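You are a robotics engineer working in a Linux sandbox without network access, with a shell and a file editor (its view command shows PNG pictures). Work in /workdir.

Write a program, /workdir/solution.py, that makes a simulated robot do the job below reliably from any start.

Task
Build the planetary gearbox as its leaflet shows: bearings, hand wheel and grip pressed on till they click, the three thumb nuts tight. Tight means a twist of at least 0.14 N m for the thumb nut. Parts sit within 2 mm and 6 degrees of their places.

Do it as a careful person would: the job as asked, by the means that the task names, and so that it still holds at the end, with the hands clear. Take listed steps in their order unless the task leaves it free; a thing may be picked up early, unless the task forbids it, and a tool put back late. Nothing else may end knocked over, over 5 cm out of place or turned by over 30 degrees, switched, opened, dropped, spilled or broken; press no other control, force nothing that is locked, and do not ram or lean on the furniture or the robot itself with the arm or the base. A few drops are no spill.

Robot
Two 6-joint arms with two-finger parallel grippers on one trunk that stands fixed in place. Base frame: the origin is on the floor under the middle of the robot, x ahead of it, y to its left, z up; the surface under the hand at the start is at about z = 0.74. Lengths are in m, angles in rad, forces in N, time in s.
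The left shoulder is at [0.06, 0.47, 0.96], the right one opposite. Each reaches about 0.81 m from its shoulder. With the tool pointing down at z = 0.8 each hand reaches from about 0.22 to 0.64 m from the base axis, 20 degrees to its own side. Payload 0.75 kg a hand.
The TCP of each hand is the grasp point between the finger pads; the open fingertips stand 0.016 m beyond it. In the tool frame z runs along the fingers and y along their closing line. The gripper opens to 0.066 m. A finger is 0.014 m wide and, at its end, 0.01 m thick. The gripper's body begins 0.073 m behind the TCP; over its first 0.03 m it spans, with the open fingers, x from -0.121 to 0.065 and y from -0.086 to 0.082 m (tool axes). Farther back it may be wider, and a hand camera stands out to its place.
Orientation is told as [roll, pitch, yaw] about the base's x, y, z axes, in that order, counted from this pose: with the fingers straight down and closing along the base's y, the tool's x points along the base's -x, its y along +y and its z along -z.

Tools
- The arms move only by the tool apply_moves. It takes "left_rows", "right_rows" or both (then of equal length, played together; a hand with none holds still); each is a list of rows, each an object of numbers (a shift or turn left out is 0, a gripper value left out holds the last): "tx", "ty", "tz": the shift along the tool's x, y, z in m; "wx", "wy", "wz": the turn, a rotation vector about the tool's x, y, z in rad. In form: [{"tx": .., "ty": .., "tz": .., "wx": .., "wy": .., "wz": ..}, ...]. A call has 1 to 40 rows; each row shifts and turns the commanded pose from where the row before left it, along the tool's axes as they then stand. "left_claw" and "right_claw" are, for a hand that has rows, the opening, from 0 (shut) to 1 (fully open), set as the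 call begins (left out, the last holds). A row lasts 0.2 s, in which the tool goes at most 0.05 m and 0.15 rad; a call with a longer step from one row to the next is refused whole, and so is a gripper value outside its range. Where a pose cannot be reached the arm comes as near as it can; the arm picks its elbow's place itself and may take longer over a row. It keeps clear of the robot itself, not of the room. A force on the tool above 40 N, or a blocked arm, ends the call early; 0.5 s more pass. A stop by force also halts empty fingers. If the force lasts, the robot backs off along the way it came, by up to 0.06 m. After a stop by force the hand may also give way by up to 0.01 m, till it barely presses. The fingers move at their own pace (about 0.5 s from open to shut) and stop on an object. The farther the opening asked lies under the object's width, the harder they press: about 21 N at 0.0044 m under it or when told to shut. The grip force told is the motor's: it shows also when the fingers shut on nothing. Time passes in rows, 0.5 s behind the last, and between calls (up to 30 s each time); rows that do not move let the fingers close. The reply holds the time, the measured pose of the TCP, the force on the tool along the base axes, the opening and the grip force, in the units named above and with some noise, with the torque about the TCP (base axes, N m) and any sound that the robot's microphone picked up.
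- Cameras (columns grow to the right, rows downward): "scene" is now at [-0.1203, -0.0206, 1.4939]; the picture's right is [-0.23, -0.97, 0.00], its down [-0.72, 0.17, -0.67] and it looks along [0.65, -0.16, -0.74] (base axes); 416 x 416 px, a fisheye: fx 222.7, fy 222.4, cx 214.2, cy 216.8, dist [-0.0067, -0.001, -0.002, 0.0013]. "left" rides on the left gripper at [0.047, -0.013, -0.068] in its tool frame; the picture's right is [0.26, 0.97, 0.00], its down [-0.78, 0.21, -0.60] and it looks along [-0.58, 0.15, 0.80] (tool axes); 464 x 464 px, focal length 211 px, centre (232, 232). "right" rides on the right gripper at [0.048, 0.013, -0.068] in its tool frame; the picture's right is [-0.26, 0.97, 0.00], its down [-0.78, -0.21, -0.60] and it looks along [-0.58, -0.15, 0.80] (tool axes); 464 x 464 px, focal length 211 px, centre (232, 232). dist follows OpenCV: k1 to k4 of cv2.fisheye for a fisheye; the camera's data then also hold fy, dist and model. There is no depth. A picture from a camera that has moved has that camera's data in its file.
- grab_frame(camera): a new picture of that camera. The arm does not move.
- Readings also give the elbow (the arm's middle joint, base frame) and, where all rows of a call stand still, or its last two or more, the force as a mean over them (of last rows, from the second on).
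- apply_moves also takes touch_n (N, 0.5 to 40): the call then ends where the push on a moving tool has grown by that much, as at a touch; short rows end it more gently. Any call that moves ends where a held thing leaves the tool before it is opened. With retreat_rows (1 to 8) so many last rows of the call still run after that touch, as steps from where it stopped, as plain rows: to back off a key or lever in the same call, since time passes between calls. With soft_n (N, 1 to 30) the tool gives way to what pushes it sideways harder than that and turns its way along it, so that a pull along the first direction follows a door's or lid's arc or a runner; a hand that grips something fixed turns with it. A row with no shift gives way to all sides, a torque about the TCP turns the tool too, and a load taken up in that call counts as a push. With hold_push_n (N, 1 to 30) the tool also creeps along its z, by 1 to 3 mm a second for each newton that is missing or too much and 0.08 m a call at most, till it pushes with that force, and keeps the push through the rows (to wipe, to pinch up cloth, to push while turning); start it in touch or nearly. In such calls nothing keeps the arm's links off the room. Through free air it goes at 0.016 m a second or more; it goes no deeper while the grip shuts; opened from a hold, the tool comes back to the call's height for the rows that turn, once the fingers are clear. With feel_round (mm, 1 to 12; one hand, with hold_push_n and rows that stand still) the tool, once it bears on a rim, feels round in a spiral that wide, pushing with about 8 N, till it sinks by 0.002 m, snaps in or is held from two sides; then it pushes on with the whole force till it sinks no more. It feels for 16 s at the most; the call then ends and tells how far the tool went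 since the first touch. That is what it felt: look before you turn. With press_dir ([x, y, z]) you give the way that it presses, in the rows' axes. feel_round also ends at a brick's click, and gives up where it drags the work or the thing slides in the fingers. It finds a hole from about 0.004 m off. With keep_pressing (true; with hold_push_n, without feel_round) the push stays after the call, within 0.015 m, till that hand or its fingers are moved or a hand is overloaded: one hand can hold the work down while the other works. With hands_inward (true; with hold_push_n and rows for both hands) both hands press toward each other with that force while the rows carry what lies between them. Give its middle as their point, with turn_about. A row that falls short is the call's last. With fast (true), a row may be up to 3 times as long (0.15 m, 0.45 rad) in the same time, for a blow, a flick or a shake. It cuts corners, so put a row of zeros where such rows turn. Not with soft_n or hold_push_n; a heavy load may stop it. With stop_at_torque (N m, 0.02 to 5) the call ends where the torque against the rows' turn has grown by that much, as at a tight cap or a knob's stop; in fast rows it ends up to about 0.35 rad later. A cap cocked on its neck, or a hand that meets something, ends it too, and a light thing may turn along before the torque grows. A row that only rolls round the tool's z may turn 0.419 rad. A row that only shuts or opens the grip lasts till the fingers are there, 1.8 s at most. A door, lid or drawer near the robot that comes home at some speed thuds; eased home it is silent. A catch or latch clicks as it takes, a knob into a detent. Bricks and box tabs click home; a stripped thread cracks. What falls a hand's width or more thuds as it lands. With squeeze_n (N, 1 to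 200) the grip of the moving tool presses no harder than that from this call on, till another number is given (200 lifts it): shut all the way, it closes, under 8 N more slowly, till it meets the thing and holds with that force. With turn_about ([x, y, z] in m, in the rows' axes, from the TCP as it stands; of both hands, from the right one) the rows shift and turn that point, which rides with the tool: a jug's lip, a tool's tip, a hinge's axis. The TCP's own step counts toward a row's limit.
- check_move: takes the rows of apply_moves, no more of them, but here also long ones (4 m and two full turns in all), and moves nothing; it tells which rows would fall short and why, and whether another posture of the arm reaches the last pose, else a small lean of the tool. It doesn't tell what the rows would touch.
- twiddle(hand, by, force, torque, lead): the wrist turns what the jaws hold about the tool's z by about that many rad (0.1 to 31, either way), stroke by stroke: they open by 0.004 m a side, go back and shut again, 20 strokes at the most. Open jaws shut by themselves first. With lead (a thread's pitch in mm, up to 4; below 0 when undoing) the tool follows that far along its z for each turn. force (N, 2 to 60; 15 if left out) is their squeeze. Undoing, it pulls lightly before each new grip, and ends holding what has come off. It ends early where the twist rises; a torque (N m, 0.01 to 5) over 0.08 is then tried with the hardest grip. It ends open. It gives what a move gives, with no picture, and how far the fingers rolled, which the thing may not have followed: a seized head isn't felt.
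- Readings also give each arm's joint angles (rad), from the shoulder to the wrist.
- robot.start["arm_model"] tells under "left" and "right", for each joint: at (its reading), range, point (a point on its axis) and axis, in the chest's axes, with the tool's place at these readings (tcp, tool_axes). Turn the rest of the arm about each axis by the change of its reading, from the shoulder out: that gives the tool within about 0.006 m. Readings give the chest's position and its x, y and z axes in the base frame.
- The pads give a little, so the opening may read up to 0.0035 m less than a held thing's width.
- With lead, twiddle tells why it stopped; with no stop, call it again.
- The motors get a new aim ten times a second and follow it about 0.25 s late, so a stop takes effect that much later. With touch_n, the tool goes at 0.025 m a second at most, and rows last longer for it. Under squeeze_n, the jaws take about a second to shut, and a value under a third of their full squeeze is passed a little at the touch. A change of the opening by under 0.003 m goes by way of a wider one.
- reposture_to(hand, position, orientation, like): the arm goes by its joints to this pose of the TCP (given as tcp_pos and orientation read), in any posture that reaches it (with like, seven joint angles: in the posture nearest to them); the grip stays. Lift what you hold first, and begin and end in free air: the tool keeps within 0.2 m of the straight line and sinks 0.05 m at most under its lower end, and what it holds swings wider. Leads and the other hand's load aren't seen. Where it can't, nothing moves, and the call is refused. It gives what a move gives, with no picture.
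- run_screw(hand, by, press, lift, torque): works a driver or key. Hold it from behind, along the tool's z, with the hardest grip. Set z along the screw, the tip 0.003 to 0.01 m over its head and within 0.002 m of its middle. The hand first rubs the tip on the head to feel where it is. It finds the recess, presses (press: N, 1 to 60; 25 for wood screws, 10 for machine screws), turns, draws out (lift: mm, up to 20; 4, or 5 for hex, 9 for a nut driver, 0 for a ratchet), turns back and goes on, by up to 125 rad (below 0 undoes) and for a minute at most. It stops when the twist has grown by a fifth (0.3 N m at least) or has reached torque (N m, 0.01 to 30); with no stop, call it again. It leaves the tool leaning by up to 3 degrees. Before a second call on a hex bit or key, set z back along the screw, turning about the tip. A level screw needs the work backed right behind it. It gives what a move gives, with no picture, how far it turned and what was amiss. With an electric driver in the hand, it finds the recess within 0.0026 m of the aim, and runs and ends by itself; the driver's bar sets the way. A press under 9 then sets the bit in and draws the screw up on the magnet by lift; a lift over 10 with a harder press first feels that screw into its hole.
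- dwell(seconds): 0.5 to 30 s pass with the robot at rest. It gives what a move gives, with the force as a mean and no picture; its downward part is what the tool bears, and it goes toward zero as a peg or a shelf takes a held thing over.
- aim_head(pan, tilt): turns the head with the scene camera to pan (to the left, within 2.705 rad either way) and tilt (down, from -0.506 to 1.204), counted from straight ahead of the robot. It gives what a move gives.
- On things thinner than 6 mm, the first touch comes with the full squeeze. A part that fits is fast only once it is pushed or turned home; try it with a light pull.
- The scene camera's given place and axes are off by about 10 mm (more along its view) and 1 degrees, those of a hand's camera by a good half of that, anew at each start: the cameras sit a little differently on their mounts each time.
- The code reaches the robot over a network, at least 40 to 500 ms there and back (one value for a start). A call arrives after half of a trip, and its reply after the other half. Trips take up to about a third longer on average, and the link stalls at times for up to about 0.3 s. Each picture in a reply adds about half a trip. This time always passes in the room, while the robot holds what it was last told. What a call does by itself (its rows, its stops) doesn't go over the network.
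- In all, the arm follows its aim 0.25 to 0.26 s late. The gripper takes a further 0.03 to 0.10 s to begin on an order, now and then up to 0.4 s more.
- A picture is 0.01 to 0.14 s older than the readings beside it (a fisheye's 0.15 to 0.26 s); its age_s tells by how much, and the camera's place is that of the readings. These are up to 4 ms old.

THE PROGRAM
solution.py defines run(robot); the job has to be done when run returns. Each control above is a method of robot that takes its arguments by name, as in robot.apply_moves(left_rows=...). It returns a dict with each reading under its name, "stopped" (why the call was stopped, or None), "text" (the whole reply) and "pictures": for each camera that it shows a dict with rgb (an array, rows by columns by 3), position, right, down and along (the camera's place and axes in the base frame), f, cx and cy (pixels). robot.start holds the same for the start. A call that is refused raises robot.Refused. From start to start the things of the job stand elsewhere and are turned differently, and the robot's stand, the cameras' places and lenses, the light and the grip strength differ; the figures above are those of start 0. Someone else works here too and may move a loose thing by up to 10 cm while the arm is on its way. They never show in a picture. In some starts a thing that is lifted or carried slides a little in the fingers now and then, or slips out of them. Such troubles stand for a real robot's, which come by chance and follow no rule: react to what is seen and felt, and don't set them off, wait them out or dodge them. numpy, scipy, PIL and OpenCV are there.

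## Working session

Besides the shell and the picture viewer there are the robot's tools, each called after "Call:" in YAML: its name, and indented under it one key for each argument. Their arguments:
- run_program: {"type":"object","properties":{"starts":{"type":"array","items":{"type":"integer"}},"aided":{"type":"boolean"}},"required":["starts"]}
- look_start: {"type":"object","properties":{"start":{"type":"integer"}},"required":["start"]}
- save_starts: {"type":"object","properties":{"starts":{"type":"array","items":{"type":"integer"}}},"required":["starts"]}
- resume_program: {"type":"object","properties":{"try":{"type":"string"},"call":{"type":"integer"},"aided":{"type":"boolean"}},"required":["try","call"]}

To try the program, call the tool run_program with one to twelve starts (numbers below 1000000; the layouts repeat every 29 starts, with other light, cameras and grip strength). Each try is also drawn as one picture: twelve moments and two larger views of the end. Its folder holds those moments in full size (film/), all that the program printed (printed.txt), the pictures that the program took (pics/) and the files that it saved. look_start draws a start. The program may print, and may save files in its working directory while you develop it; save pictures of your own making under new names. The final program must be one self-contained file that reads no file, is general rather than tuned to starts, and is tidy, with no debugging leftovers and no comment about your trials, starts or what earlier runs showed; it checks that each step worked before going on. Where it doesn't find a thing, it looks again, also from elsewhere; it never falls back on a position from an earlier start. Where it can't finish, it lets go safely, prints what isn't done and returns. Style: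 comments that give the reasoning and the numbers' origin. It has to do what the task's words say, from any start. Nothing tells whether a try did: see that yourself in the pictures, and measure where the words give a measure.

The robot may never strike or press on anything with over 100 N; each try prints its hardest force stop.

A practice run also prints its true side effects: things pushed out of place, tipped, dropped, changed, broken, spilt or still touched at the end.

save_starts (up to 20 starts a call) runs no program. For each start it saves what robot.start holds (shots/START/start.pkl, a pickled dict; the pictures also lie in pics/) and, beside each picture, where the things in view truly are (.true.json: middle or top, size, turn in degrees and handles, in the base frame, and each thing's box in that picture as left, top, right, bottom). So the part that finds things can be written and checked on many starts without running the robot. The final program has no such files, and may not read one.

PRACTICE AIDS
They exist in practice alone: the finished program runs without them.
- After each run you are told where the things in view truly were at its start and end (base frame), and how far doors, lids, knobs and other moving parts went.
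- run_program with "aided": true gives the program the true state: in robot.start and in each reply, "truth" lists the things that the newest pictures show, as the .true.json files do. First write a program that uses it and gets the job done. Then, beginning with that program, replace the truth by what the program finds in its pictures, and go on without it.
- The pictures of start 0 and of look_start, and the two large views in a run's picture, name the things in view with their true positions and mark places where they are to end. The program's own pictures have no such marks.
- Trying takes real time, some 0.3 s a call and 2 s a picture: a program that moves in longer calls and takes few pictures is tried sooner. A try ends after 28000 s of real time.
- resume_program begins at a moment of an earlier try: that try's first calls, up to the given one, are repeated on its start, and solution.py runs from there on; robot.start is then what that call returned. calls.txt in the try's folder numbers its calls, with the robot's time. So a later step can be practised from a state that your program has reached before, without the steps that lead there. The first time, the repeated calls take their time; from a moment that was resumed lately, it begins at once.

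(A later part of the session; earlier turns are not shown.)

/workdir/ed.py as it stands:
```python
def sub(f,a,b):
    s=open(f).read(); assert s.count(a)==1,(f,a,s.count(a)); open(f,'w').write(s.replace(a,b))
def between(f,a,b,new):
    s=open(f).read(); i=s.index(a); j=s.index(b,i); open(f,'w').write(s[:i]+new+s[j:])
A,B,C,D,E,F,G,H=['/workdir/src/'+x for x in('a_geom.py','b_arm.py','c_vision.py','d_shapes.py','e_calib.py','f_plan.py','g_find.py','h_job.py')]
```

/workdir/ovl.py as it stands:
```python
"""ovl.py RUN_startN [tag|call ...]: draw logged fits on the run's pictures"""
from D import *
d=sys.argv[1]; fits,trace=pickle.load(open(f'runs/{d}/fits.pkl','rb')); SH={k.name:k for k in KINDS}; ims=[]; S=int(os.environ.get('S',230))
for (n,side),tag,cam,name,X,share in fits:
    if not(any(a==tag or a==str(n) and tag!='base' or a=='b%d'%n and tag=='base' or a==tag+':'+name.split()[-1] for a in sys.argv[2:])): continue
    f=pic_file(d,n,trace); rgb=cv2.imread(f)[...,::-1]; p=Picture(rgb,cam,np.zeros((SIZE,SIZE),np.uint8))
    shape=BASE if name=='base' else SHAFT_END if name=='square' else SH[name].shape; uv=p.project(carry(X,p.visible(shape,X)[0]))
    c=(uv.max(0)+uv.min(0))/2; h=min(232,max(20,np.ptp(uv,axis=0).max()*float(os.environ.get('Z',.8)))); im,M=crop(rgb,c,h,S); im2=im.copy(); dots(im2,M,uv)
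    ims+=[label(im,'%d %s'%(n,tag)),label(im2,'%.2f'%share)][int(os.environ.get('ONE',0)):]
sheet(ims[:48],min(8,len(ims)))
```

```bash
cd /workdir; cat src/h_job.py | tail -n +331; cat harness.py
```

```text
        """The tool pose near X at which the held part is in its seat. A tilt under 2 degrees is within both the
        picture's error and the play on a post, and is left alone; a larger one only as far as it would stretch the arm."""
        have, want = X @ self.held.pose, self.bench.place(seat)
        slant = np.cross(have[:3, 2], UP)
        spin = wrap(heading(want[:, 0]) - heading(have[:, 0]), seat.kind.period) if seat.kind.period else twist
        for share in (1, 0.6, 0.3, 0):
            upright_by = share * slant * (np.linalg.norm(slant) > 0.035)
            X = nudge(have, np.r_[upright_by + UP * spin, want[:3, 3] - have[:3, 3]]) @ inv(self.held.pose)
            if self.arm.reaches(raised(X, seat.entry), 0.35):
                break
        if lean(X) > seat.steepest + 0.1 or tilt(X @ self.held.pose) > 0.13:
            raise Mishap(f"the {seat.kind.name} has turned in the fingers")
        return X

    def offset(self, seat):
        """Where the held part is, counted from its seat."""
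        return (self.arm.tool @ self.held.pose - self.bench.place(seat))[:3, 3]

    def line_up(self, seat, X):
        """Hover over the seat until the picture shows the part above it. The way down drifts outward by some
        0.6 mm, so the hand starts a little inward."""
        inward = np.r_[polar(0.4 * MM, heading(self.arm.shoulder - X[:3, 3])), 0]
        for aside, askew in ((0.8, 0.04), (1, 0.04), (1.3, 0.05), (2, 0.07), (3, 0.15)):  # mm and rad, less strict each time
            self.arm.arrive(shift(*inward) @ raised(X, seat.entry + HOVER))
            self.observe()
            X = self.aligned(seat, X)
            if np.hypot(*(self.offset(seat) - inward)[:2]) < aside * MM and np.linalg.norm(gap(X, self.arm.tool)[:3]) < askew:
                return X
        raise Mishap(f"the {seat.kind.name} could not be lined up")

    def descend(self, seat, height, stride=6 * MM):
        """Command the held part down to that height over its seat."""
        self.arm.sink(self.arm.tool[2, 3] - self.offset(seat)[2] + height, stride)

    def bear(self, seat, height, friction):
        """Command the held part 6 mm past a height. True if it follows, False if the hand comes to bear on something
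        before the part is low enough to be let go. A stretched arm trails by up to 5 mm and is sent on again."""
        for _ in range(3):
            self.descend(seat, height - 6 * MM, 3 * MM)
            left = self.offset(seat)[2]
            if self.arm.push > friction + 3.5 and left > seat.release + 1.5 * MM:
                break
            if left < height - 3.5 * MM:
                return True
        return False

    def passes(self, seat, height, pin, friction, late):
        """Take the held part through a gate at that height. If it is caught there, turn it to and fro till the teeth
        or the square's corners mesh; the ring would only drag the planets along, so it is lifted and tried again.
        Feeling for a pin can pry a part round in the fingers, so that is left to late tries with a well bent arm."""
        arm = self.arm
        if not self.bear(seat, height, friction):
            if pin and late and arm.joints[2] > 0.9:
                arm.press(8, (0.0,) * 3, feel_round=3)
                arm.restart()
            elif pin or seat.kind is RING:
                return False
            else:
                n = max(3, int(seat.pitch / 0.17))
                arm.press(4, np.repeat([0, 1, -1, -1, 1, 0], n) * 0.58 * seat.pitch / n, self.bench.place(seat)[:3, 3])
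        self.observe()
        offset, slant = self.offset(seat), tilt(arm.tool @ self.held.pose)
        return offset[2] < height - 3.5 * MM and np.hypot(*offset[:2]) < 6 * MM and slant < 0.25

    def mount(self, seat, X):
        """Bring the held part onto its pin and let it go there. Each new try meets the teeth in another phase."""
        arm = self.arm
        arm.travel(raised(X, seat.entry + HOVER + 0.024), max(TRAVEL, X[2, 3] + seat.entry + 0.02))
        for attempt, twist in enumerate((0, 0.4, -0.6, 0.4, -0.6)):
            picture = self.observe()
            if seat.kind is GRIP:
                self.see_crank(picture, seat)
            X = self.line_up(seat, self.aligned(seat, X, twist * seat.pitch))
            friction = arm.push
            if seat.kind is NUT:
                return self.start_nut(seat, friction)
            if all(self.passes(seat, *gate, friction, attempt > 1) for gate in seat.gates):
                self.descend(seat, seat.release)
                if seat.kind in (WHEEL, GRIP):
                    arm.press(18)
                return self.let_go()
            arm.rise(seat.entry + 0.02 - self.offset(seat)[2])
            arm.sync()
        raise Mishap(f"the {seat.kind.name} would not go on")

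    def start_nut(self, seat, friction):
        """Set the held nut on its post's tip, and turn it onto the thread about the post's axis."""
        self.bear(seat, seat.entry, friction)
        self.arm.press(4, (0.0,) * 2 + (0.13,) * (15 if lean(self.arm.tool) < 0.05 else 6), self.bench.place(seat)[:3, 3])
        self.arm.restart()
        self.let_go()

    def sight(self, picture, seat):
        """Fit a part that sits on a seat's pin. The height at which it belongs is given the benefit of a doubt."""
        bench, kind, X = self.bench, seat.kind, self.bench.place(seat)
        others = [(bench.gearbox, bench.base)] * (seat not in bench.fitted) + self.carried()
        steps = 0 if kind is not WHEEL else 8 if seat in bench.fitted else 36  # its square looks alike every 18 steps
        poses = [X @ turn(2, step * np.pi / 36) for step in range(-steps, steps + 1)]
        heights = np.outer(np.arange(-2 * MM, seat.entry + 4 * MM, 0.5 * MM), UP)
        play = 1 * MM if kind in (RING, GRIP) else 0.5 * MM
        trust = weights(0.03, 0.03, 0.05, play, play, 3 * MM)
        starts = picture.search(kind.shape, poses, heights, 4, others) + picture.search(kind.shape, poses, STILL, 1, others)
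        return max((picture.fit(kind.shape, Y, trust, (3, 2, 2), others) for Y in starts),
                   key=lambda fit: fit.support + 0.25 * abs(fit.support) * ((fit.pose - X)[2, 3] < 3 * MM))

    def inspect(self, seat, least=0.35):
        """The part that sits on a seat's pin, seen at 30 degrees from the vertical so that its height shows, and if
        need be from other sides; None if none shows."""
        point = carry(self.bench.place(seat), UP * seat.kind.height)
        self.use(self.arm if needed_pitch(self.arm, point) < 0.55 else self.fitter(seat))
        fits = []
        for swing in (0, 0.7, -0.7):
            self.arm.travel(self.viewpoint(self.arm, point, 0.14, swing, 0.35), TRAVEL - 0.03, FULL_OPENING)
            fit = self.sight(self.observe(seat), seat)
            if np.hypot(*(fit.pose - self.bench.place(seat))[:2, 3]) < 3 * MM:
                fits.append((fit.share, inv(self.bench.base) @ fit.pose))
                if fit.share > 0.55:
                    break
        share, pose = max(fits, key=lambda fit: fit[0], default=(0, None))
        return Part(seat.kind, self.bench.base @ pose, share) if share > least else None

    def stance(self, point, pad, openings, part=None):
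        """The arm and tool pose that bring a pad point to a point on the gearbox, clear of all else, and of a part
        that waits on its pin, at these openings."""
        bench, loose = self.bench, self.bench.loose
        bench.loose = loose + ([Part(part.kind, part.pose)] if part else [])
        stiffness = 3 if part and part.kind is NUT else 0
        ways = [(sum(bench.cost(arm, raised(X, 6 * MM), opening) for opening in openings) + 0.3 * (arm is not self.arm)
                 + 0.02 * np.linalg.norm(gap(X, arm.tool)[:3]) + stiffness * pitch, arm, X)
                for arm in self.arms for least in [needed_pitch(arm, point)]
                for pitch in np.arange(0, min(0.5, least + 0.22), 0.05) for yaw in YAWS[::2]
                for X in [hand_pose(point, yaw, pitch) @ shift(*-pad(pitch))]]
        bench.loose = loose
        cost, arm, X = min(ways, key=lambda way: way[0])
        if cost == np.inf:
            raise Mishap("no hand can get at the gearbox")
        return arm, X

    def track(self, X, seat):
        """A tool pose on the gearbox, shifted along with the base as a new picture shows it."""
        pad, before = carry(X, AXIS_PAD), self.bench.base
        self.observe(seat)
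        return shift(*(carry(self.bench.base @ inv(before), pad) - pad)) @ X

    def approach(self, arm, X, height, opening, seat=None):
        """Hover that high over a tool pose on the gearbox; returns the pose as the base then shows."""
        self.use(arm)
        arm.travel(raised(X, height + 0.022 + max(0.0, MAT + 0.075 - X[2, 3])), MAT + 0.115, opening)
        X = self.track(X, seat)
        arm.arrive(raised(X, height), 0.8 * MM, 3, 0.02)
        return X

    def tamp(self, seat, part, force):
        """Press a part home with the fingertips, which straddle its pin. Returns how high over its seat it then is,
        as they feel it."""
        kind = part.kind
        top = carry(part.pose, UP * kind.height)
        if kind is RING:  # on the side that stands highest
            top = max(carry(part.pose, np.c_[polar(0.063, YAWS), np.full(36, kind.height)]), key=lambda point: point[2])
        wide = kind.straddle + 10 * MM * (kind.straddle > 0)
        arm, X = self.stance(top, lambda pitch: np.array([4 + 8 * pitch, 0, 16]) * MM, (kind.straddle, wide), part)
        X = self.approach(arm, X, 8 * MM, wide, seat)
        arm.grip(kind.straddle, 2)
        arm.sink(X[2, 3] + 2 * MM)
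        arm.press(force, (0.0,) * 10)
        felt = (arm.tool - X)[2, 3] + top[2] - kind.height - self.bench.place(seat)[2, 3]
        if felt > 2 * MM:  # a finger may have caught on a post or on the shaft
            self.bench.spurned.append(X)
        arm.grip(wide, 1)
        arm.rise(0.05)
        arm.sync()
        return felt

    def twist(self, angle):
        """Shut the fingers hard on a nut and turn on from that roll by small steps, until the twist is well over
        what is asked or the pads slip. Returns the twist that was kept up."""
        arm, twists = self.arm, [0.0] * 3
        arm.grip(0, 3, squeeze_n=200)
        while len(twists) < 17 and min(twists[-2:]) < TIGHT + 0.07 and arm.width > NUT.width - 4 * MM:
            twists.append(arm.roll(angle + 0.04 * (len(twists) - 2)))
        return max(np.median(twists[k:k + 3]) for k in range(len(twists) - 2))

    def tighten(self, seat, part):
        """Run a started nut down with strokes of the wrist, under a squeeze so light that the pads slip harmlessly
        once it has seated. True if it then takes the twist. The fingertips keep midway between the carrier and the
        nut's top, 7 mm from each, and open to midway between the nut and the shaft."""
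        place, wide, tight = self.bench.place(seat), NUT.width + 7 * MM, False
        above = np.clip((part.pose - place)[2, 3] - 0.8 * MM, 0, seat.entry)
        arm, X = self.stance(carry(place, UP * 10 * MM), lambda pitch: UP * (13 + 5 * pitch) * MM, (wide,), part)
        X = self.approach(arm, X, 19 * MM, wide, seat)
        arm.lower(X[2, 3] + 0.75 * above)
        start = np.clip(arm.sense * arm.goal[5], -2, 1.5) - 0.3  # about where the fingers close level
        self.probe("down lean %.2f above %.1f" % (lean(X), above * 1e3))
        for stroke in range(int(above / LEAD) + 4):
            left = max(0.0, above - stroke * LEAD)
            if left < 0.4 * LEAD and stroke and arm.poise(X, start):
                tight = self.twist(start) > TIGHT
                arm.grip(wide, 2)
            if tight or not arm.poise(raised(X, 0.75 * left), -STROKE):
                break
            arm.grip(0, 3, squeeze_n=8)
            arm.roll(STROKE)
            held = arm.width > NUT.width - 4 * MM
            arm.grip(wide, 2, squeeze_n=200)
            if not held:
                break
            X = self.track(X, seat)
            self.probe("stroke %d" % stroke)
        arm.grip(NUT.width + SLACK, 1)
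        arm.rise(0.05)
        arm.sync()
        return tight

    def finish(self, seat, clicks):
        """See to it that a part on its pin is home: low enough, clicked if it should, tight if it is a nut. Where
        the pictures leave a doubt, the height is felt. False if it is not on, or has had to be taken off again."""
        kind, felt = seat.kind, np.inf
        for force in (10, 16, 22, None):
            part, place = self.inspect(seat), self.bench.place(seat)
            if kind is NUT:
                if part is None or self.tighten(seat, part):
                    return part is not None
                continue
            seen = part is not None and (part.pose - place)[2, 3] < 3 * MM and tilt(part.pose) < 0.06
            clicked = self.link.clicks > clicks
            if not (seen or clicked) and felt < (2 * MM if kind is BEARING and part is None else -4 * MM):
                return False
            if part is not None and kind is WHEEL:
                seat.pose = level(inv(self.bench.base) @ part.pose, seat.pose[2, 3])
            if (seen or abs(felt) < 2 * MM) and (clicked or not seat.click or not force and felt < 1 * MM):
                return True
            if part is not None and not seen and (not force or kind is RING and felt < np.inf):
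                self.grasp(part, *self.plan(part, seat))
                return False
            if force:
                felt = self.tamp(seat, part or Part(kind, place), force if seat.click else force / 2)
        raise Mishap(f"the {kind.name} does not go home")

    def recover(self, seat):
        """Get the hand free and empty. True if it still had its part and has set it down."""
        arm = self.arm
        arm.restart()
        if self.held and arm.width > 0.5 * min(self.held.kind.width, self.held.kind.height):
            arm.rise(0.05)
            arm.sync()
            try:
                self.set_down(seat)
                return True
            except Mishap as mishap:
                print(mishap)
        self.let_go()
        arm.sync()
        return False

    def build(self, seat):
        """Fit one part. One that has got away from the fingers may have fallen onto its pin."""
        clicks, placed, astray = self.link.clicks, False, False
        if seat.kind is GRIP:
            seat.pose = shift(*carry(self.bench.fitted[-1].pose, np.r_[CRANK, 10] * MM))
        for _ in range(14):
            try:
                if not placed and not (astray and self.inspect(seat, 0.55)):
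                    astray = False
                    X = self.fetch(seat)
                    astray = True
                    self.mount(seat, X)
                placed = True
                if self.finish(seat, clicks):
                    return self.bench.add(seat)
                placed = astray = False
            except Mishap as mishap:
                print(mishap)
                astray &= not self.recover(seat)
        raise GiveUp(f"the {seat.kind.name} could not be fitted")


def follow_part(part, before, handle):
    """The level motion of a part's handle since it was thought to be at that pose."""
    a, b = (carry(X, handle) for X in (before, part.pose))
    axis = 0 if part.kind is CARRIER else 2
    turned = wrap(heading(part.pose[:, axis]) - heading(before[:, axis])) if axis == 0 or lying(before) else 0
    return shift(*b) @ turn(2, turned) @ shift(*-a)


def run(robot):
    job, seats = Job(robot), leaflet()
    try:
        job.take_bearings()
        try:
            job.draw_base()
        except Mishap as mishap:
            print(mishap)
            job.recover(seats[0])
        for seat in seats:
            job.build(seat)
    except (GiveUp, Mishap, robot.Refused) as trouble:
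        print(f"Stopped: {trouble}. Not fitted:", ", ".join(seat.kind.name for seat in seats[len(job.bench.fitted):]))
    job.park(job.arm)
"""Development wrapper: runs src/*.py with a log (out.txt) and the fits drawn later by ovl.py (fits.pkl)."""
import os
os.environ['OMP_NUM_THREADS']='1'; os.environ['OPENBLAS_NUM_THREADS']='1'
from dev import *
import dev,sys,resource
cv2.setNumThreads(1)
TK={'sun gear':SUN,'planet gear':PLANET,'ball bearing':BEARING,'ring gear':RING,'spacer':SPACER,'three-armed carrier':CARRIER,'thumb nut':NUT,'hand wheel':WHEEL,'crank grip':GRIP}
mm=lambda v:(np.asarray(v)*1e3).round(1)
class S: n=0; t=0; truth=None; fits=[]; job=None; pic=None; depth=0; trace=[]; tn=0; limit=1e9; cam=None; ctx={}; wall=time.time()
def log(*a): print('%4d %6.1f'%(S.n,S.t),' '*S.depth,*a)
_call=Link.call
def call(s,name,**k):
    r=_call(s,name,**k); S.n+=1; S.t=r.get('time',S.t)
    if r.get('truth'): S.truth=r['truth']; S.tn=S.n
    S.trace.append((name,{a:b for a,b in k.items() if 'rows' not in a},{a:b for a,b in r.items() if a not in('pictures','arm_model','text')}))
    if name=='grab_frame': S.pic=(S.n,k['camera'])
    extra=[l for l in r['text'].split('\n') if not l.startswith(('left_','right_','time','chest','head ','stops so','left joints','right joints','stopped in'))]
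    if name!='grab_frame' and (r['stopped'] or extra): log('!',(r['stopped'] or '').replace('; the commanded pose is now the measured one','').replace('stopped in ','')[:90],str(extra)[:200])
    return r
Link.call=call
def true(kind,p):
    if not S.truth or S.tn!=S.n: return ''
    t=min([t for t in S.truth if TK.get(t['name']) is kind],key=lambda t:np.linalg.norm(np.array(t['centre'])-p),default=None)
    if t is None or np.linalg.norm(np.subtract(t['centre'],p))>.06: return 'T(-)'
    b=[u for u in S.truth if u['name']=='gearbox base']
    rel=np.subtract(t['centre'],b[0]['centre']) if b else [9,9,9]; r=np.hypot(*rel[:2])*1e3
    return 'T(%d,%d %sf%.0f y%d t%d)'%(*mm(t['centre'][:2]),'r%.0f '%r if r<90 else '',(t['centre'][2]-t['size'][2]/2-MAT)*1e3,t['yaw'],t['tilt'])
def keep(tag,picture,name,fit): S.fits.append((S.pic,tag,picture.camera,name,fit.pose,fit.share))
_look=Arm.look
def look(a):
    p=_look(a); j=S.job; b=j.bench
    S.ctx[S.n]=dict(side=a.side,camera=p.camera,mount=a.mount,tool=a.tool,width=a.width,base=b.base,mat=b.mat,held=j.held and (j.held.kind.name,j.held.pose),fitted=[(q.kind.name,q.pose) for q in b.fitted],loose=[(q.kind.name,q.pose,q.score) for q in b.loose]); return p
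Arm.look=look
def wrapm(name,after=None,before=None,owner=None):
    owner=owner or Job; f=getattr(owner,name)
    def g(*a,**k):
        if before: log(name,before(*a,**k)); S.depth+=1
        c=time.process_time()
        try: r=f(*a,**k)
        finally:
            if before: S.depth-=1
        if after:
            m=after(r,*a,**k); c=time.process_time()-c
            if m is not None: log(name,'>',m,'cpu%.1f'%c if c>3 else '')
        return r
    setattr(owner,name,g)
deg=lambda x:round(float(np.degrees(x)),1)
def a_held(f,j,p,first=False): keep('held',p,j.held.kind.name,f); X=j.arm.tool@j.held.pose; return '%s t%.1f f%.1f sh%.2f %s%s'%(mm(j.held.pose[:3,3]),deg(tilt(X)),(X[2,3]-MAT)*1e3,f.share,'w%.1f '%(j.arm.width*1e3)*first,true(j.held.kind,X[:3,3]))
def a_base(f,j,p,seat=None):
    keep('base',p,'base',f); d=gap(j.bench.base,getattr(S,'B',j.bench.base)); S.B=j.bench.base
    return '%s %.1f sh%.2f'%(mm(d[3:]),deg(d[2]),f.share) if f.share<.55 or np.linalg.norm(d[3:])>.003 or abs(d[2])>.03 else None
def a_loose(f,j,p,part): keep('loose',p,part.kind.name,f); return '%s t%.0f sh%.2f'%(mm(part.pose[:3,3]),deg(tilt(f.pose)),f.share)
def a_locate(f,p,part,b): keep('locate',p,part.kind.name,f); return '%s t%.0f sh%.2f sc%.2f %s'%(mm(f.pose[:3,3]),deg(tilt(f.pose)),f.share,part.score,true(part.kind,part.middle))
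def a_sight(f,j,p,seat): keep('sight',p,seat.kind.name,f); return '%s t%.1f y%.0f sh%.2f %s'%(mm((f.pose-j.bench.place(seat))[:3,3]),deg(tilt(f.pose)),deg(heading(f.pose[:,0])),f.share,true(seat.kind,f.pose[:3,3]))
wrapm('see_held',a_held); wrapm('see_base',a_base); wrapm('see_loose',a_loose); wrapm('locate',a_locate,owner=dev); wrapm('sight',a_sight)
def b_build(j,s):
    dump()
    if S.t>S.limit: raise GiveUp('time limit')
    return '=========== %s  cpu %.0f rss %d wall %.0f'%(s.kind.name,time.process_time(),resource.getrusage(0).ru_maxrss//1024,time.time()-S.wall)
wrapm('build',None,b_build)
wrapm('plan',lambda r,j,p,s:'%s lean%.2f z%.1f'%(r[0].side,lean(r[1]),(r[1][2,3]-MAT)*1e3))
wrapm('line_up',lambda r,j,s,X:'%s lean%.2f q2 %.2f'%(mm(j.offset(s)),lean(r),j.arm.joints[2]))
wrapm('passes',lambda r,j,s,h,p,f,l:'%s gate%.0f %s F%+.1f'%(r,h*1e3,mm(j.offset(s)),j.arm.push-f))
wrapm('twist',lambda r,j,a:'%.2f %s'%(r,[t[2][j.arm.side+'_ft_torque'][2] for t in S.trace[max(i for i,t in enumerate(S.trace) if t[1].get("squeeze_n")==200)+1:]]))
for m in('set_down','recover','search'): wrapm(m,None,lambda *a:'')
wrapm('poise',lambda r,a,X,an:'%s %s bias %s'%(r,mm((a.tool-X)[:3,3]),mm(a.bias)),owner=Arm); wrapm('drawing',lambda r,b,a:str(mm(r)),owner=Bench); wrapm('draw_base',lambda r,j:'%s %.0f'%(mm(j.bench.base[:2,3]),deg(heading(j.bench.base[:,0]))))
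wrapm('tamp',lambda r,j,s,p,f:'%d N felt %.1f'%(f,r*1e3))
wrapm('take_bearings',lambda r,j:'base %s %.0f, %d loose: %s'%(mm(j.bench.base[:2,3]),deg(heading(j.bench.base[:,0])),len(j.bench.loose),' '.join('%s:%s'%(k.name[:4],','.join('%d'%min(99,p.score*100) for p in j.bench.loose if p.kind is k)) for k in KINDS)))
def probe(j,tag):
    a=j.arm; T=a.link.reply[a.side+'_ft_torque'][2]; Fz=a.link.reply[a.side+'_ft_force'][2]
    if not tag.startswith('stroke'): a.look()
    log(tag,'z%.1f'%((a.tool[2,3]-MAT)*1e3),'q5 %.2f'%a.joints[5],'w%.1f'%(a.width*1e3),'Tz',T,'Fz',Fz,true(NUT,a.tool[:3,3]),[(*mm(t['centre'][:2]).astype(int).tolist(),t['yaw']) for t in S.truth or [] if t['name']=='gearbox base'])
Job.probe=probe
_init=Job.__init__
def init(j,robot): S.job=j; _init(j,robot)
Job.__init__=init
def dump(): pickle.dump((S.fits,S.trace),open('fits.pkl','wb')); pickle.dump(S.ctx,open('ctx.pkl','wb'))
def main(robot,seats=None):
    st=dict(robot.start); st['pictures']={k:{a:b for a,b in v.items() if a!='rgb'} for k,v in st['pictures'].items()}; pickle.dump(st,open('start.pkl','wb'))
    sys.stdout=open('out.txt','w',buffering=1)
    if seats: dev.leaflet=seats
    try: dev.run(robot)
    except Exception: print(traceback.format_exc()[-1500:])
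    log('end cpu %.0f wall %.0f'%(time.process_time(),time.time()-S.wall)); dump(); sys.stdout=sys.__stdout__
```

```bash
cd /workdir; cp src/g_find.py /tmp/g_with.py; time python3 t_su.py 022 024 > /tmp/su_with.txt; PYTHONPATH=. python3 - <<'E'
from ed import *
between(G,"        for axis in bench.mat[:2, :2].T:  # the mat's side","        self.masks = {colour","")
E
time python3 t_su.py 022 024 > /tmp/su_base.txt; paste -d'\n' /tmp/su_base.txt /tmp/su_with.txt | awk 'NR%2==1{a=$0;next}{ if(a!=$0){print "B " a; print "W " $0} else print "= " a}' | cut -c1-170
```

```text
B 22_10 sun(32,36)t23:0 spac(26,-10)t0:63 grip(29,1)t0:61 | grip(33,34):66 grip(29,23):62 spac(66,17):61 spac(27,31):58 spac(31,37):57
W 22_10 sun(32,36)t23:0 spac(26,-10)t0:46 grip(29,1)t0:61 | grip(33,34):66 grip(29,23):62 spac(66,17):61 spac(27,31):58 spac(31,37):57
B 22_12 sun(26,18)t19:60 grip(52,-2)t0:69 | grip(29,38):60 spac(25,-50):48 spac(24,25):48 spac(24,12):44
W 22_12 sun(26,18)t19:60 grip(52,-2)t0:69 | spac(26,-50):69 grip(29,38):60 spac(27,21):57
B 22_15 sun(28,53)t0:62 bear(41,2)t0:0 bear(41,-3)t0:0 grip(62,31)t0:51 | spac(24,44):59 spac(27,38):59 spac(44,-35):49
W 22_15 sun(28,53)t0:62 bear(41,2)t0:0 bear(41,-3)t0:0 grip(62,31)t0:51 | spac(43,-36):70 spac(24,25):60 spac(24,23):55
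B 22_17  | grip(33,36):74 spac(49,-50):51 spac(50,40):51 spac(29,28):50
W 22_17  | grip(33,36):74 spac(29,-51):56 spac(29,-47):39
B 22_3 sun(26,12)t20:52 spac(26,-29)t90:55 | grip(27,10):70 spac(27,14):62 grip(29,23):61 grip(29,33):60 spac(37,35):51 spac(24,11):50
W 22_3 sun(26,12)t20:52 | grip(27,10):70 spac(27,14):62 grip(29,23):61 grip(29,33):60 spac(65,14):41 spac(24,7):38
B 22_31 sun(28,27)t17:41 grip(26,10)t0:0 | grip(31,45):62 spac(44,-35):60 spac(29,30):52 spac(68,34):50
W 22_31 sun(28,27)t17:41 spac(26,0)t0:0 grip(26,10)t0:0 | grip(31,45):62 spac(68,34):50 spac(26,11):49 spac(29,29):48
B 22_36 sun(41,29)t0:65 | grip(26,-42):64 grip(29,34):61 grip(42,-30):61 spac(24,26):50 spac(24,59):48 spac(24,16):35
W 22_36 sun(41,29)t0:65 spac(31,-24)t0:64 | grip(26,-42):64 grip(29,34):61 grip(42,-30):61 spac(24,4):46 spac(67,10):40 spac(58,35):36
B 22_37 sun(33,12)t0:69 grip(54,-22)t0:57 | spac(66,13):66 spac(67,10):56 spac(28,22):55
W 22_37 sun(33,12)t0:69 grip(54,-22)t0:57 | spac(67,10):56 spac(28,22):55 spac(70,-22):49
B 22_40 sun(27,43)t21:43 spac(56,-3)t0:67 | grip(38,-28):63 spac(29,46):55 spac(29,36):44
W 22_40 sun(27,43)t21:43 spac(56,-3)t0:67 | grip(38,-28):63 spac(29,46):55 spac(29,36):44 spac(47,49):39
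B 22_42 sun(40,24)t0:67 spac(58,4)t0:60 | spac(24,29):53 spac(60,16):47 spac(24,6):45
W 22_42 sun(40,24)t0:67 spac(58,4)t0:65 | spac(60,16):47
B 22_45 sun(26,24)t20:53 grip(61,-11)t0:54 | spac(28,26):46 spac(25,49):44 spac(24,-7):43
W 22_45 sun(26,24)t20:53 grip(61,-11)t0:54 | spac(28,26):46 spac(24,-8):40 spac(24,-1):37
B 22_47  | grip(52,-22):75 spac(65,12):68 spac(72,38):63 grip(31,-43):61 spac(29,59):54
W 22_47  | grip(52,-22):75 spac(65,12):68 grip(31,-43):61 spac(29,6):48 spac(29,23):43
B 24_30 sun(31,27)t0:52 pla(28,-16)t0:68 | spac(28,36):70 grip(29,31):61 grip(29,23):60 spac(24,49):48 spac(35,35):48
W 24_30 sun(31,27)t0:52 pla(28,-16)t0:68 | spac(28,36):69 grip(29,31):61 grip(29,23):60 spac(24,-10):50 spac(24,-12):37
B 24_32 sun(26,12)t20:42 spac(26,-29)t90:53 whee(42,19)t0:40 grip(58,-10)t0:61 | grip(28,11):69 grip(29,23):65 spac(27,14):56 spac(24,25):55 spac(65,14):54
W 24_32 sun(26,12)t20:42 whee(42,19)t0:40 grip(58,-10)t0:61 | grip(28,11):69 grip(29,23):65 spac(65,14):54 spac(24,24):54 spac(23,-7):35
B 24_33 sun(44,20)t0:65 spac(31,3)t90:61 | spac(29,16):53 spac(29,54):43 spac(30,-2):42
W 24_33 sun(44,20)t0:65 spac(31,3)t90:0 | spac(30,-1):68 spac(50,-51):41 spac(33,-28):39
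B 24_34 sun(29,33)t0:54 spac(26,-24)t0:0 nut(39,24)t0:53 | grip(28,24):61 spac(60,12):46 spac(28,35):46 spac(24,-7):45 spac(24,-10):40
W 24_34 sun(29,33)t0:54 nut(39,24)t0:53 | grip(28,24):61 spac(60,12):46 spac(24,-8):43
B 24_35 spac(56,8)t0:68 bear(41,-28)t0:0 | grip(29,23):64 spac(24,33):51 spac(24,27):47 spac(24,-11):39
W 24_35 spac(56,8)t0:68 bear(41,-28)t0:0 | grip(29,23):64 spac(34,35):45 spac(29,35):41
B 24_38 grip(31,-23)t0:58 | spac(68,-22):62 spac(27,36):49
W 24_38 grip(31,-23)t0:58 | spac(68,-22):62 spac(25,-4):36
B 24_39 sun(32,36)t23:35 spac(26,-10)t0:60 grip(29,1)t0:61 | grip(33,34):66 spac(27,31):61 spac(66,17):57 spac(29,35):56
W 24_39 sun(32,36)t23:35 grip(29,1)t0:61 | grip(33,34):66 spac(27,31):61 spac(66,17):57 spac(29,35):56
B 24_43  | grip(33,47):61 spac(31,41):58 spac(29,11):50 spac(29,25):46
W 24_43  | grip(33,47):61 spac(31,41):58 spac(29,10):45 spac(28,64):42
B 24_44 sun(28,53)t0:62 bear(41,8)t0:57 grip(62,31)t0:63 | spac(27,38):60 spac(25,38):57 spac(28,26):57
W 24_44 sun(28,53)t0:62 bear(41,8)t0:57 grip(62,31)t0:63 | spac(25,23):65 spac(44,-36):63 spac(27,38):60
B 24_46  | grip(33,36):74 spac(63,40):41 spac(29,-17):40 spac(32,29):36
W 24_46 spac(31,8)t90:37 | grip(33,36):74 spac(31,-18):50 spac(32,29):39
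B 24_48 sun(33,27)t0:69 | spac(29,-20):52 spac(49,-50):50 spac(29,7):48
W 24_48 sun(33,27)t0:69 spac(33,-19)t0:45 | spac(49,-50):57 spac(30,-51):51
B 24_66 pla(45,-36)t15:64 spac(26,-28)t0:69 grip(54,-22)t0:64 | spac(67,13):75 grip(29,32):63 grip(30,23):60 spac(28,22):54 spac(67,11):49
W 24_66 pla(45,-36)t15:64 grip(54,-22)t0:64 | grip(29,32):63 grip(30,23):60 spac(28,22):54 spac(67,11):49 spac(69,3):48
real	1m40.810s
user	3m5.919s
sys	0m11.808s

real	1m46.210s
user	3m13.403s
sys	0m11.197s
```

```bash
cd /workdir; cat src/b_arm.py
```

```text
# ---------------------------------------------------------------- the arms

FULL_OPENING = 0.066
SIGHT = np.array([0.0, -0.41, 0.912])  # a camera's ray to the middle of what its fingers leave free
ROW_SHIFT, ROW_TURN, ROWS = 0.045, 0.135, 40  # a tenth under the robot's limits for a row; rows in a call


def reading(reply, side):
    X = np.eye(4)
    X[:3, :3] = Rotation.from_euler("xyz", reply[side + "_orientation"]).as_matrix()
    X[:3, 3] = reply[side + "_tcp_pos"]
    return X @ DOWN


def camera_pose(data):
    X = np.eye(4)
    X[:3, :3] = Rotation.from_matrix(np.c_[data["right"], data["down"], data["along"]]).as_matrix()
    X[:3, 3] = data["position"]
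    return X


class Mishap(Exception):
    """Something did not go as planned; the step is begun again from a fresh look."""


class Link:
    """The robot, with its newest readings at hand."""

    def __init__(self, robot):
        self.robot, self.reply, self.clicks = robot, robot.start, 0

    def call(self, name, **arguments):
        reply = getattr(self.robot, name)(**arguments)
        if "left_tcp_pos" in reply:
            self.reply = reply
        heard = [line for line in reply["text"].splitlines() if line.startswith("heard")]
        self.clicks += any("snap" in line or "click" in line for line in heard)
        return reply


class Arm(Chain):
    """One arm. Poses handed to it are true ones; its encoders read each joint off by a constant and a sag."""

    def __init__(self, link, side):
        super().__init__(side)
        self.link, self.side = link, side
        self.offsets, self.sag = np.zeros(6), np.zeros(2)
        self.mount = inv(reading(link.reply, side)) @ camera_pose(link.reply["pictures"][side])
        self.trend = np.zeros(6)  # the way that each joint last moved
        self.restart()

    @property
    def joints(self):
        return self.inverse(reading(self.link.reply, self.side))

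    @property
    def tool(self):
        return self.actual(self.joints)

    @property
    def width(self):
        return self.link.reply[self.side + "_grip_width"]

    @property
    def push(self):
        """How hard the hand seems to press down; the joints' friction adds 4 to 6 N while it sinks."""
        return self.link.reply[self.side + "_ft_force"][2]

    def error(self, q):
        return self.offsets + np.r_[0, self.sag * self.load(q), 0, 0, 0]

    def actual(self, q):
        return self.forward(q + self.error(q))

    def aim(self, X):
        q = self.inverse(X, 0.18)
        return q - self.error(q - self.offsets)

    def reaches(self, X, margin=0.25):
        """The margin is the elbow's least bend: a nearly stretched arm cannot correct its reach."""
        if np.linalg.norm(X[:3, 3] - X[:3, 2] * WRIST_TO_TCP - self.shoulder) > 0.606:
            return False
        q = self.inverse(X) - self.offsets
        return q[2] > 0.2 + margin and q[4] > 0.25 and (q > JOINT_LOW).all() and (q < JOINT_HIGH).all()

    def works(self, X):
        """Whether the hand can come down to X from above."""
        return self.reaches(X) and self.reaches(raised(X, 0.06), 0.2)

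    def drag(self, q):
        """How far the command leads the joints while they move as they last did (measured in free moves)."""
        lever = self.load(q)[0] - 0.3
        friction = np.array([3.5, 17 + 35 * lever, 9, 4, 6, 5]) * self.trend
        return (friction + [0, -8 - 45 * lever, 0, 0, 0, 0]) * 0.001 + self.lag

    def rows(self, path, pace=1.0):
        """Rows that take the joints through these angles; one that turns back first crosses its friction."""
        rows = []
        for q in path:
            before, self.trend = self.trend, np.clip(self.trend + (q - self.goal) / 0.002, -1, 1)
            if np.abs(self.trend - before)[:3].max() > 0.9:
                rows += self.steps(self.goal + self.drag(self.goal), 1.0)
            rows += self.steps(q + self.drag(q), pace)
            self.goal = q
        return rows

    def steps(self, q, pace):
        """Rows that take the command to these angles, straight in the joints."""
        start, n, excess = self.inverse(self.command), 0, 2
        while excess > 1:
            n = max(n + 1, int(n * excess))
            poses = [self.command] + [self.forward(start + (q - start) * (k + 1) / n) for k in range(n)]
            steps = np.array([gap(inv(A) @ B, np.eye(4)) for A, B in zip(poses, poses[1:])])
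            excess = np.max(np.linalg.norm(steps.reshape(-1, 2, 3), axis=2) / [ROW_TURN, ROW_SHIFT]) / pace
        self.command = poses[-1]
        return [dict(zip(("wx", "wy", "wz", "tx", "ty", "tz"), map(float, step))) for step in steps]

    def restart(self):
        self.goal, self.command = self.joints, reading(self.link.reply, self.side)
        self.lag, self.short, self.landings = np.zeros(6), np.zeros(6), 0
        self.bias = 2 * MM * UP  # a hand that is shaken mostly sinks

    def play(self, rows, opening=None, **options):
        if opening is not None:
            options[self.side + "_claw"] = float(np.clip(opening / FULL_OPENING, 0, 1))
        for first in range(0, len(rows), ROWS):
            reply = self.link.call("apply_moves", **{self.side + "_rows": rows[first:first + ROWS]}, **options)
            if reply["stopped"]:
                break
        if reply["stopped"] or "out of reach" in reply["text"]:
            self.restart()
        elif "hold_push_n" in options:  # the command has crept along the push and is left level with the tool
            way = reading(reply, self.side)[:3, :3] @ options["press_dir"]
            now = reading(reply, self.side)
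            self.command = shift(*way * (way @ (now - self.command)[:3, 3])) @ self.command
            goal = self.forward(self.goal)
            self.goal = self.inverse(shift(*way * (way @ (now - goal)[:3, 3])) @ goal)
        return reply

    def follow(self, poses, pace=1.0, **options):
        return self.play(self.rows([self.aim(X) for X in poses], pace), **options)

    def glide(self, poses, **options):
        """Follow poses through free air; returns why the hand was stopped, or None. With the arm nearly stretched,
        the joints' friction alone can read as 40 N, so a stop there is taken up again more slowly."""
        for pace in (1, 0.4, 0.2):
            stopped = self.follow(poses, pace, **options)["stopped"]
            if "force" not in (stopped or "") or self.joints[2] > 0.95:
                break
            poses = poses[np.argmin([np.linalg.norm(gap(X, self.tool) * ([0.2] * 3 + [1] * 3)) for X in poses]):]
        return stopped

    def move(self, poses, **options):
        stopped = self.glide(poses, **options)
        if stopped:
            raise Mishap(f"the {self.side} arm was stopped: {stopped}")

    def grip(self, opening, rows=1, **options):
        return self.play([{"tx": 0.0}] * rows, opening, **options)

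    def sync(self):
        """Make the command known again; only in free air."""
        q = self.goal + self.drag(self.goal)
        self.command, self.landings = self.forward(q), 0
        self.link.call("reposture_to", hand=self.side, position=self.command[:3, 3].tolist(),
                       orientation=Rotation.from_matrix((self.command @ DOWN)[:3, :3]).as_euler("xyz").tolist(),
                       like=np.insert(q, 2, 0).tolist())

    def snap(self):
        return self.link.call("grab_frame", camera=self.side)["pictures"][self.side]["rgb"]

    def picture(self, rgb, q, width):
        return Picture(rgb, self.actual(q) @ self.mount, finger_mask(self.mount, width))

    def look(self):
        return self.picture(self.snap(), self.joints, self.width)

    def view(self, point, distance, swing=0.0, pitch=0.0, roll=0.0):
        """The steepest tool pose, from that pitch on, whose camera has the point at that distance."""
        for pitch in np.arange(pitch, 1.1, 0.05):
            X = hand_pose(point, heading(point - self.shoulder) + swing, pitch) @ turn(2, roll)
            X = shift(*(point - carry(X @ self.mount, SIGHT * distance))) @ X
            if self.reaches(X, 0.35):
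                break
        return X

    def rise(self, height):
        start, n = self.tool, int(np.ceil(height / 0.02))
        return self.glide([raised(start, height * (k + 1) / n) for k in range(n)])

    def travel(self, X, height, opening=None):
        """Rise to the travel height, cross over and come down to X."""
        start = self.actual(self.goal)
        up = [raised(start, rise) for rise in np.arange(0.03, height - start[2, 3] + 0.029, 0.03)]
        a, b = self.aim(([start] + up)[-1]), self.aim(raised(X, max(0.0, height - X[2, 3])))
        n = int(np.abs(b - a).max() / 0.4) + 1
        across = [self.actual(a + (b - a) * (k + 1) / n) for k in range(n)]
        self.move(up + [raised(Y, max(0.0, height - Y[2, 3])) for Y in across])
        self.sync()
        down = [raised(X, rise) for rise in np.arange(0, height - X[2, 3], 0.04)[::-1]]
        if down or opening is not None:
            self.move(down or [X], opening=opening)

    def arrive(self, X, tolerance=0.65 * MM, tries=4, rise=0.024):
        """Come down to X until it is met sideways.

        Friction leaves each joint short of its aim, by much the same whenever it comes the same way. So the
        hand always comes from above, with the joints that a descent hardly moves coming from one side, and
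        the mean of what was missing is added to the next try's aim."""
        above, aside = self.aim(raised(X, rise)) - self.aim(X), np.array([0.008, 0, -0.008, 0.015, 0, 0.015])
        for _ in range(tries):
            goal = self.aim(raised(X, 3 * MM * (not self.landings)))  # the first landing may come out too low
            path = [goal + above * (1 - t) + aside * max(0, 1 - 1.5 * t) for t in np.arange(7) / 6]
            self.lag = self.lag + self.short / min(self.landings + 0.25, 3) * bool(self.landings)
            self.move([self.actual(q) for q in path])
            self.short, self.landings = goal - self.joints, self.landings + 1
            miss = gap(X, self.tool)
            if np.hypot(*miss[3:5]) < tolerance and np.linalg.norm(miss[:3]) < 0.015 and -0.007 < miss[5] < 0.004:
                break

    def sink(self, height, stride=6 * MM):
        """Command one move straight down to that height. The arm is soft: it presses with about 1 N for each mm
        that it is held short."""
        way, start = self.tool[2, 3] - height, self.actual(self.goal)
        n = int(np.ceil(way / stride))
        if n > 0:
            self.follow([raised(start, -way * (k + 1) / n) for k in range(n)])
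        return self.tool[2, 3] - height

    def lower(self, height):
        """Go on down to that height, making up once for what friction holds back."""
        if self.sink(height) > 1 * MM:
            self.sink(height)
        return self.tool[2, 3] - height

    def press(self, force, turns=(0.0,) * 5, about=None, **options):
        """Push straight down with that force, and meanwhile turn, row by row, about the vertical through a point."""
        start = self.tool
        way = (inv(self.forward(self.aim(start))) @ self.forward(self.aim(raised(start, -0.01))))[:3, 3] / 0.01
        if about is not None:
            options["turn_about"] = carry(inv(start), about).tolist()
        rows = [dict(zip(("wx", "wy", "wz"), map(float, -start[2, :3] * angle))) for angle in turns]
        return self.play(rows, hold_push_n=force, press_dir=(way / np.linalg.norm(way)).tolist(), **options)

    def poise(self, X, angle):
        """Roll the wrist to that angle with the TCP at X; True if it ends near enough to take a nut. A hand that
        is shaken creeps to where it is aimed, so it gets no lead against friction, but half of each miss."""
        for swings in ([], [angle + 1.5], [angle + 1.5]):
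            self.goal = np.r_[self.aim(shift(*self.bias) @ X)[:5], self.goal[5]]
            self.trend, self.lag = np.zeros(6), np.zeros(6)
            self.play(self.steps(self.goal + self.drag(self.goal), 1.0))
            for swing in swings + [angle]:
                self.roll(swing)
            miss = (X - self.tool)[:3, 3]
            self.bias = np.clip(self.bias + miss / 2, -8 * MM, 10 * MM)
            off = np.linalg.norm(miss / [2.5 * MM, 2.5 * MM, 4 * MM])
            if not 1 < off < 2.5:
                break
        return off < 1.6

    def roll(self, angle):
        """Turn the wrist alone, clockwise from above, to that angle. Returns the twist that then resists it."""
        by = angle - self.sense * self.goal[5]
        n = int(abs(by) / 0.4) + 1
        self.command, self.goal = self.command @ turn(2, by), self.goal + np.eye(6)[5] * self.sense * by
        return -np.dot(self.play([{"wz": float(by / n)}] * n)[self.side + "_ft_torque"], self.tool[:3, 2])


def hand_pose(point, yaw, pitch=0.0):
    """The tool at a point, closing level; it looks out along yaw and leans back from it by pitch."""
    return shift(*point) @ turn(2, yaw) @ turn(1, -pitch) @ DOWN
```

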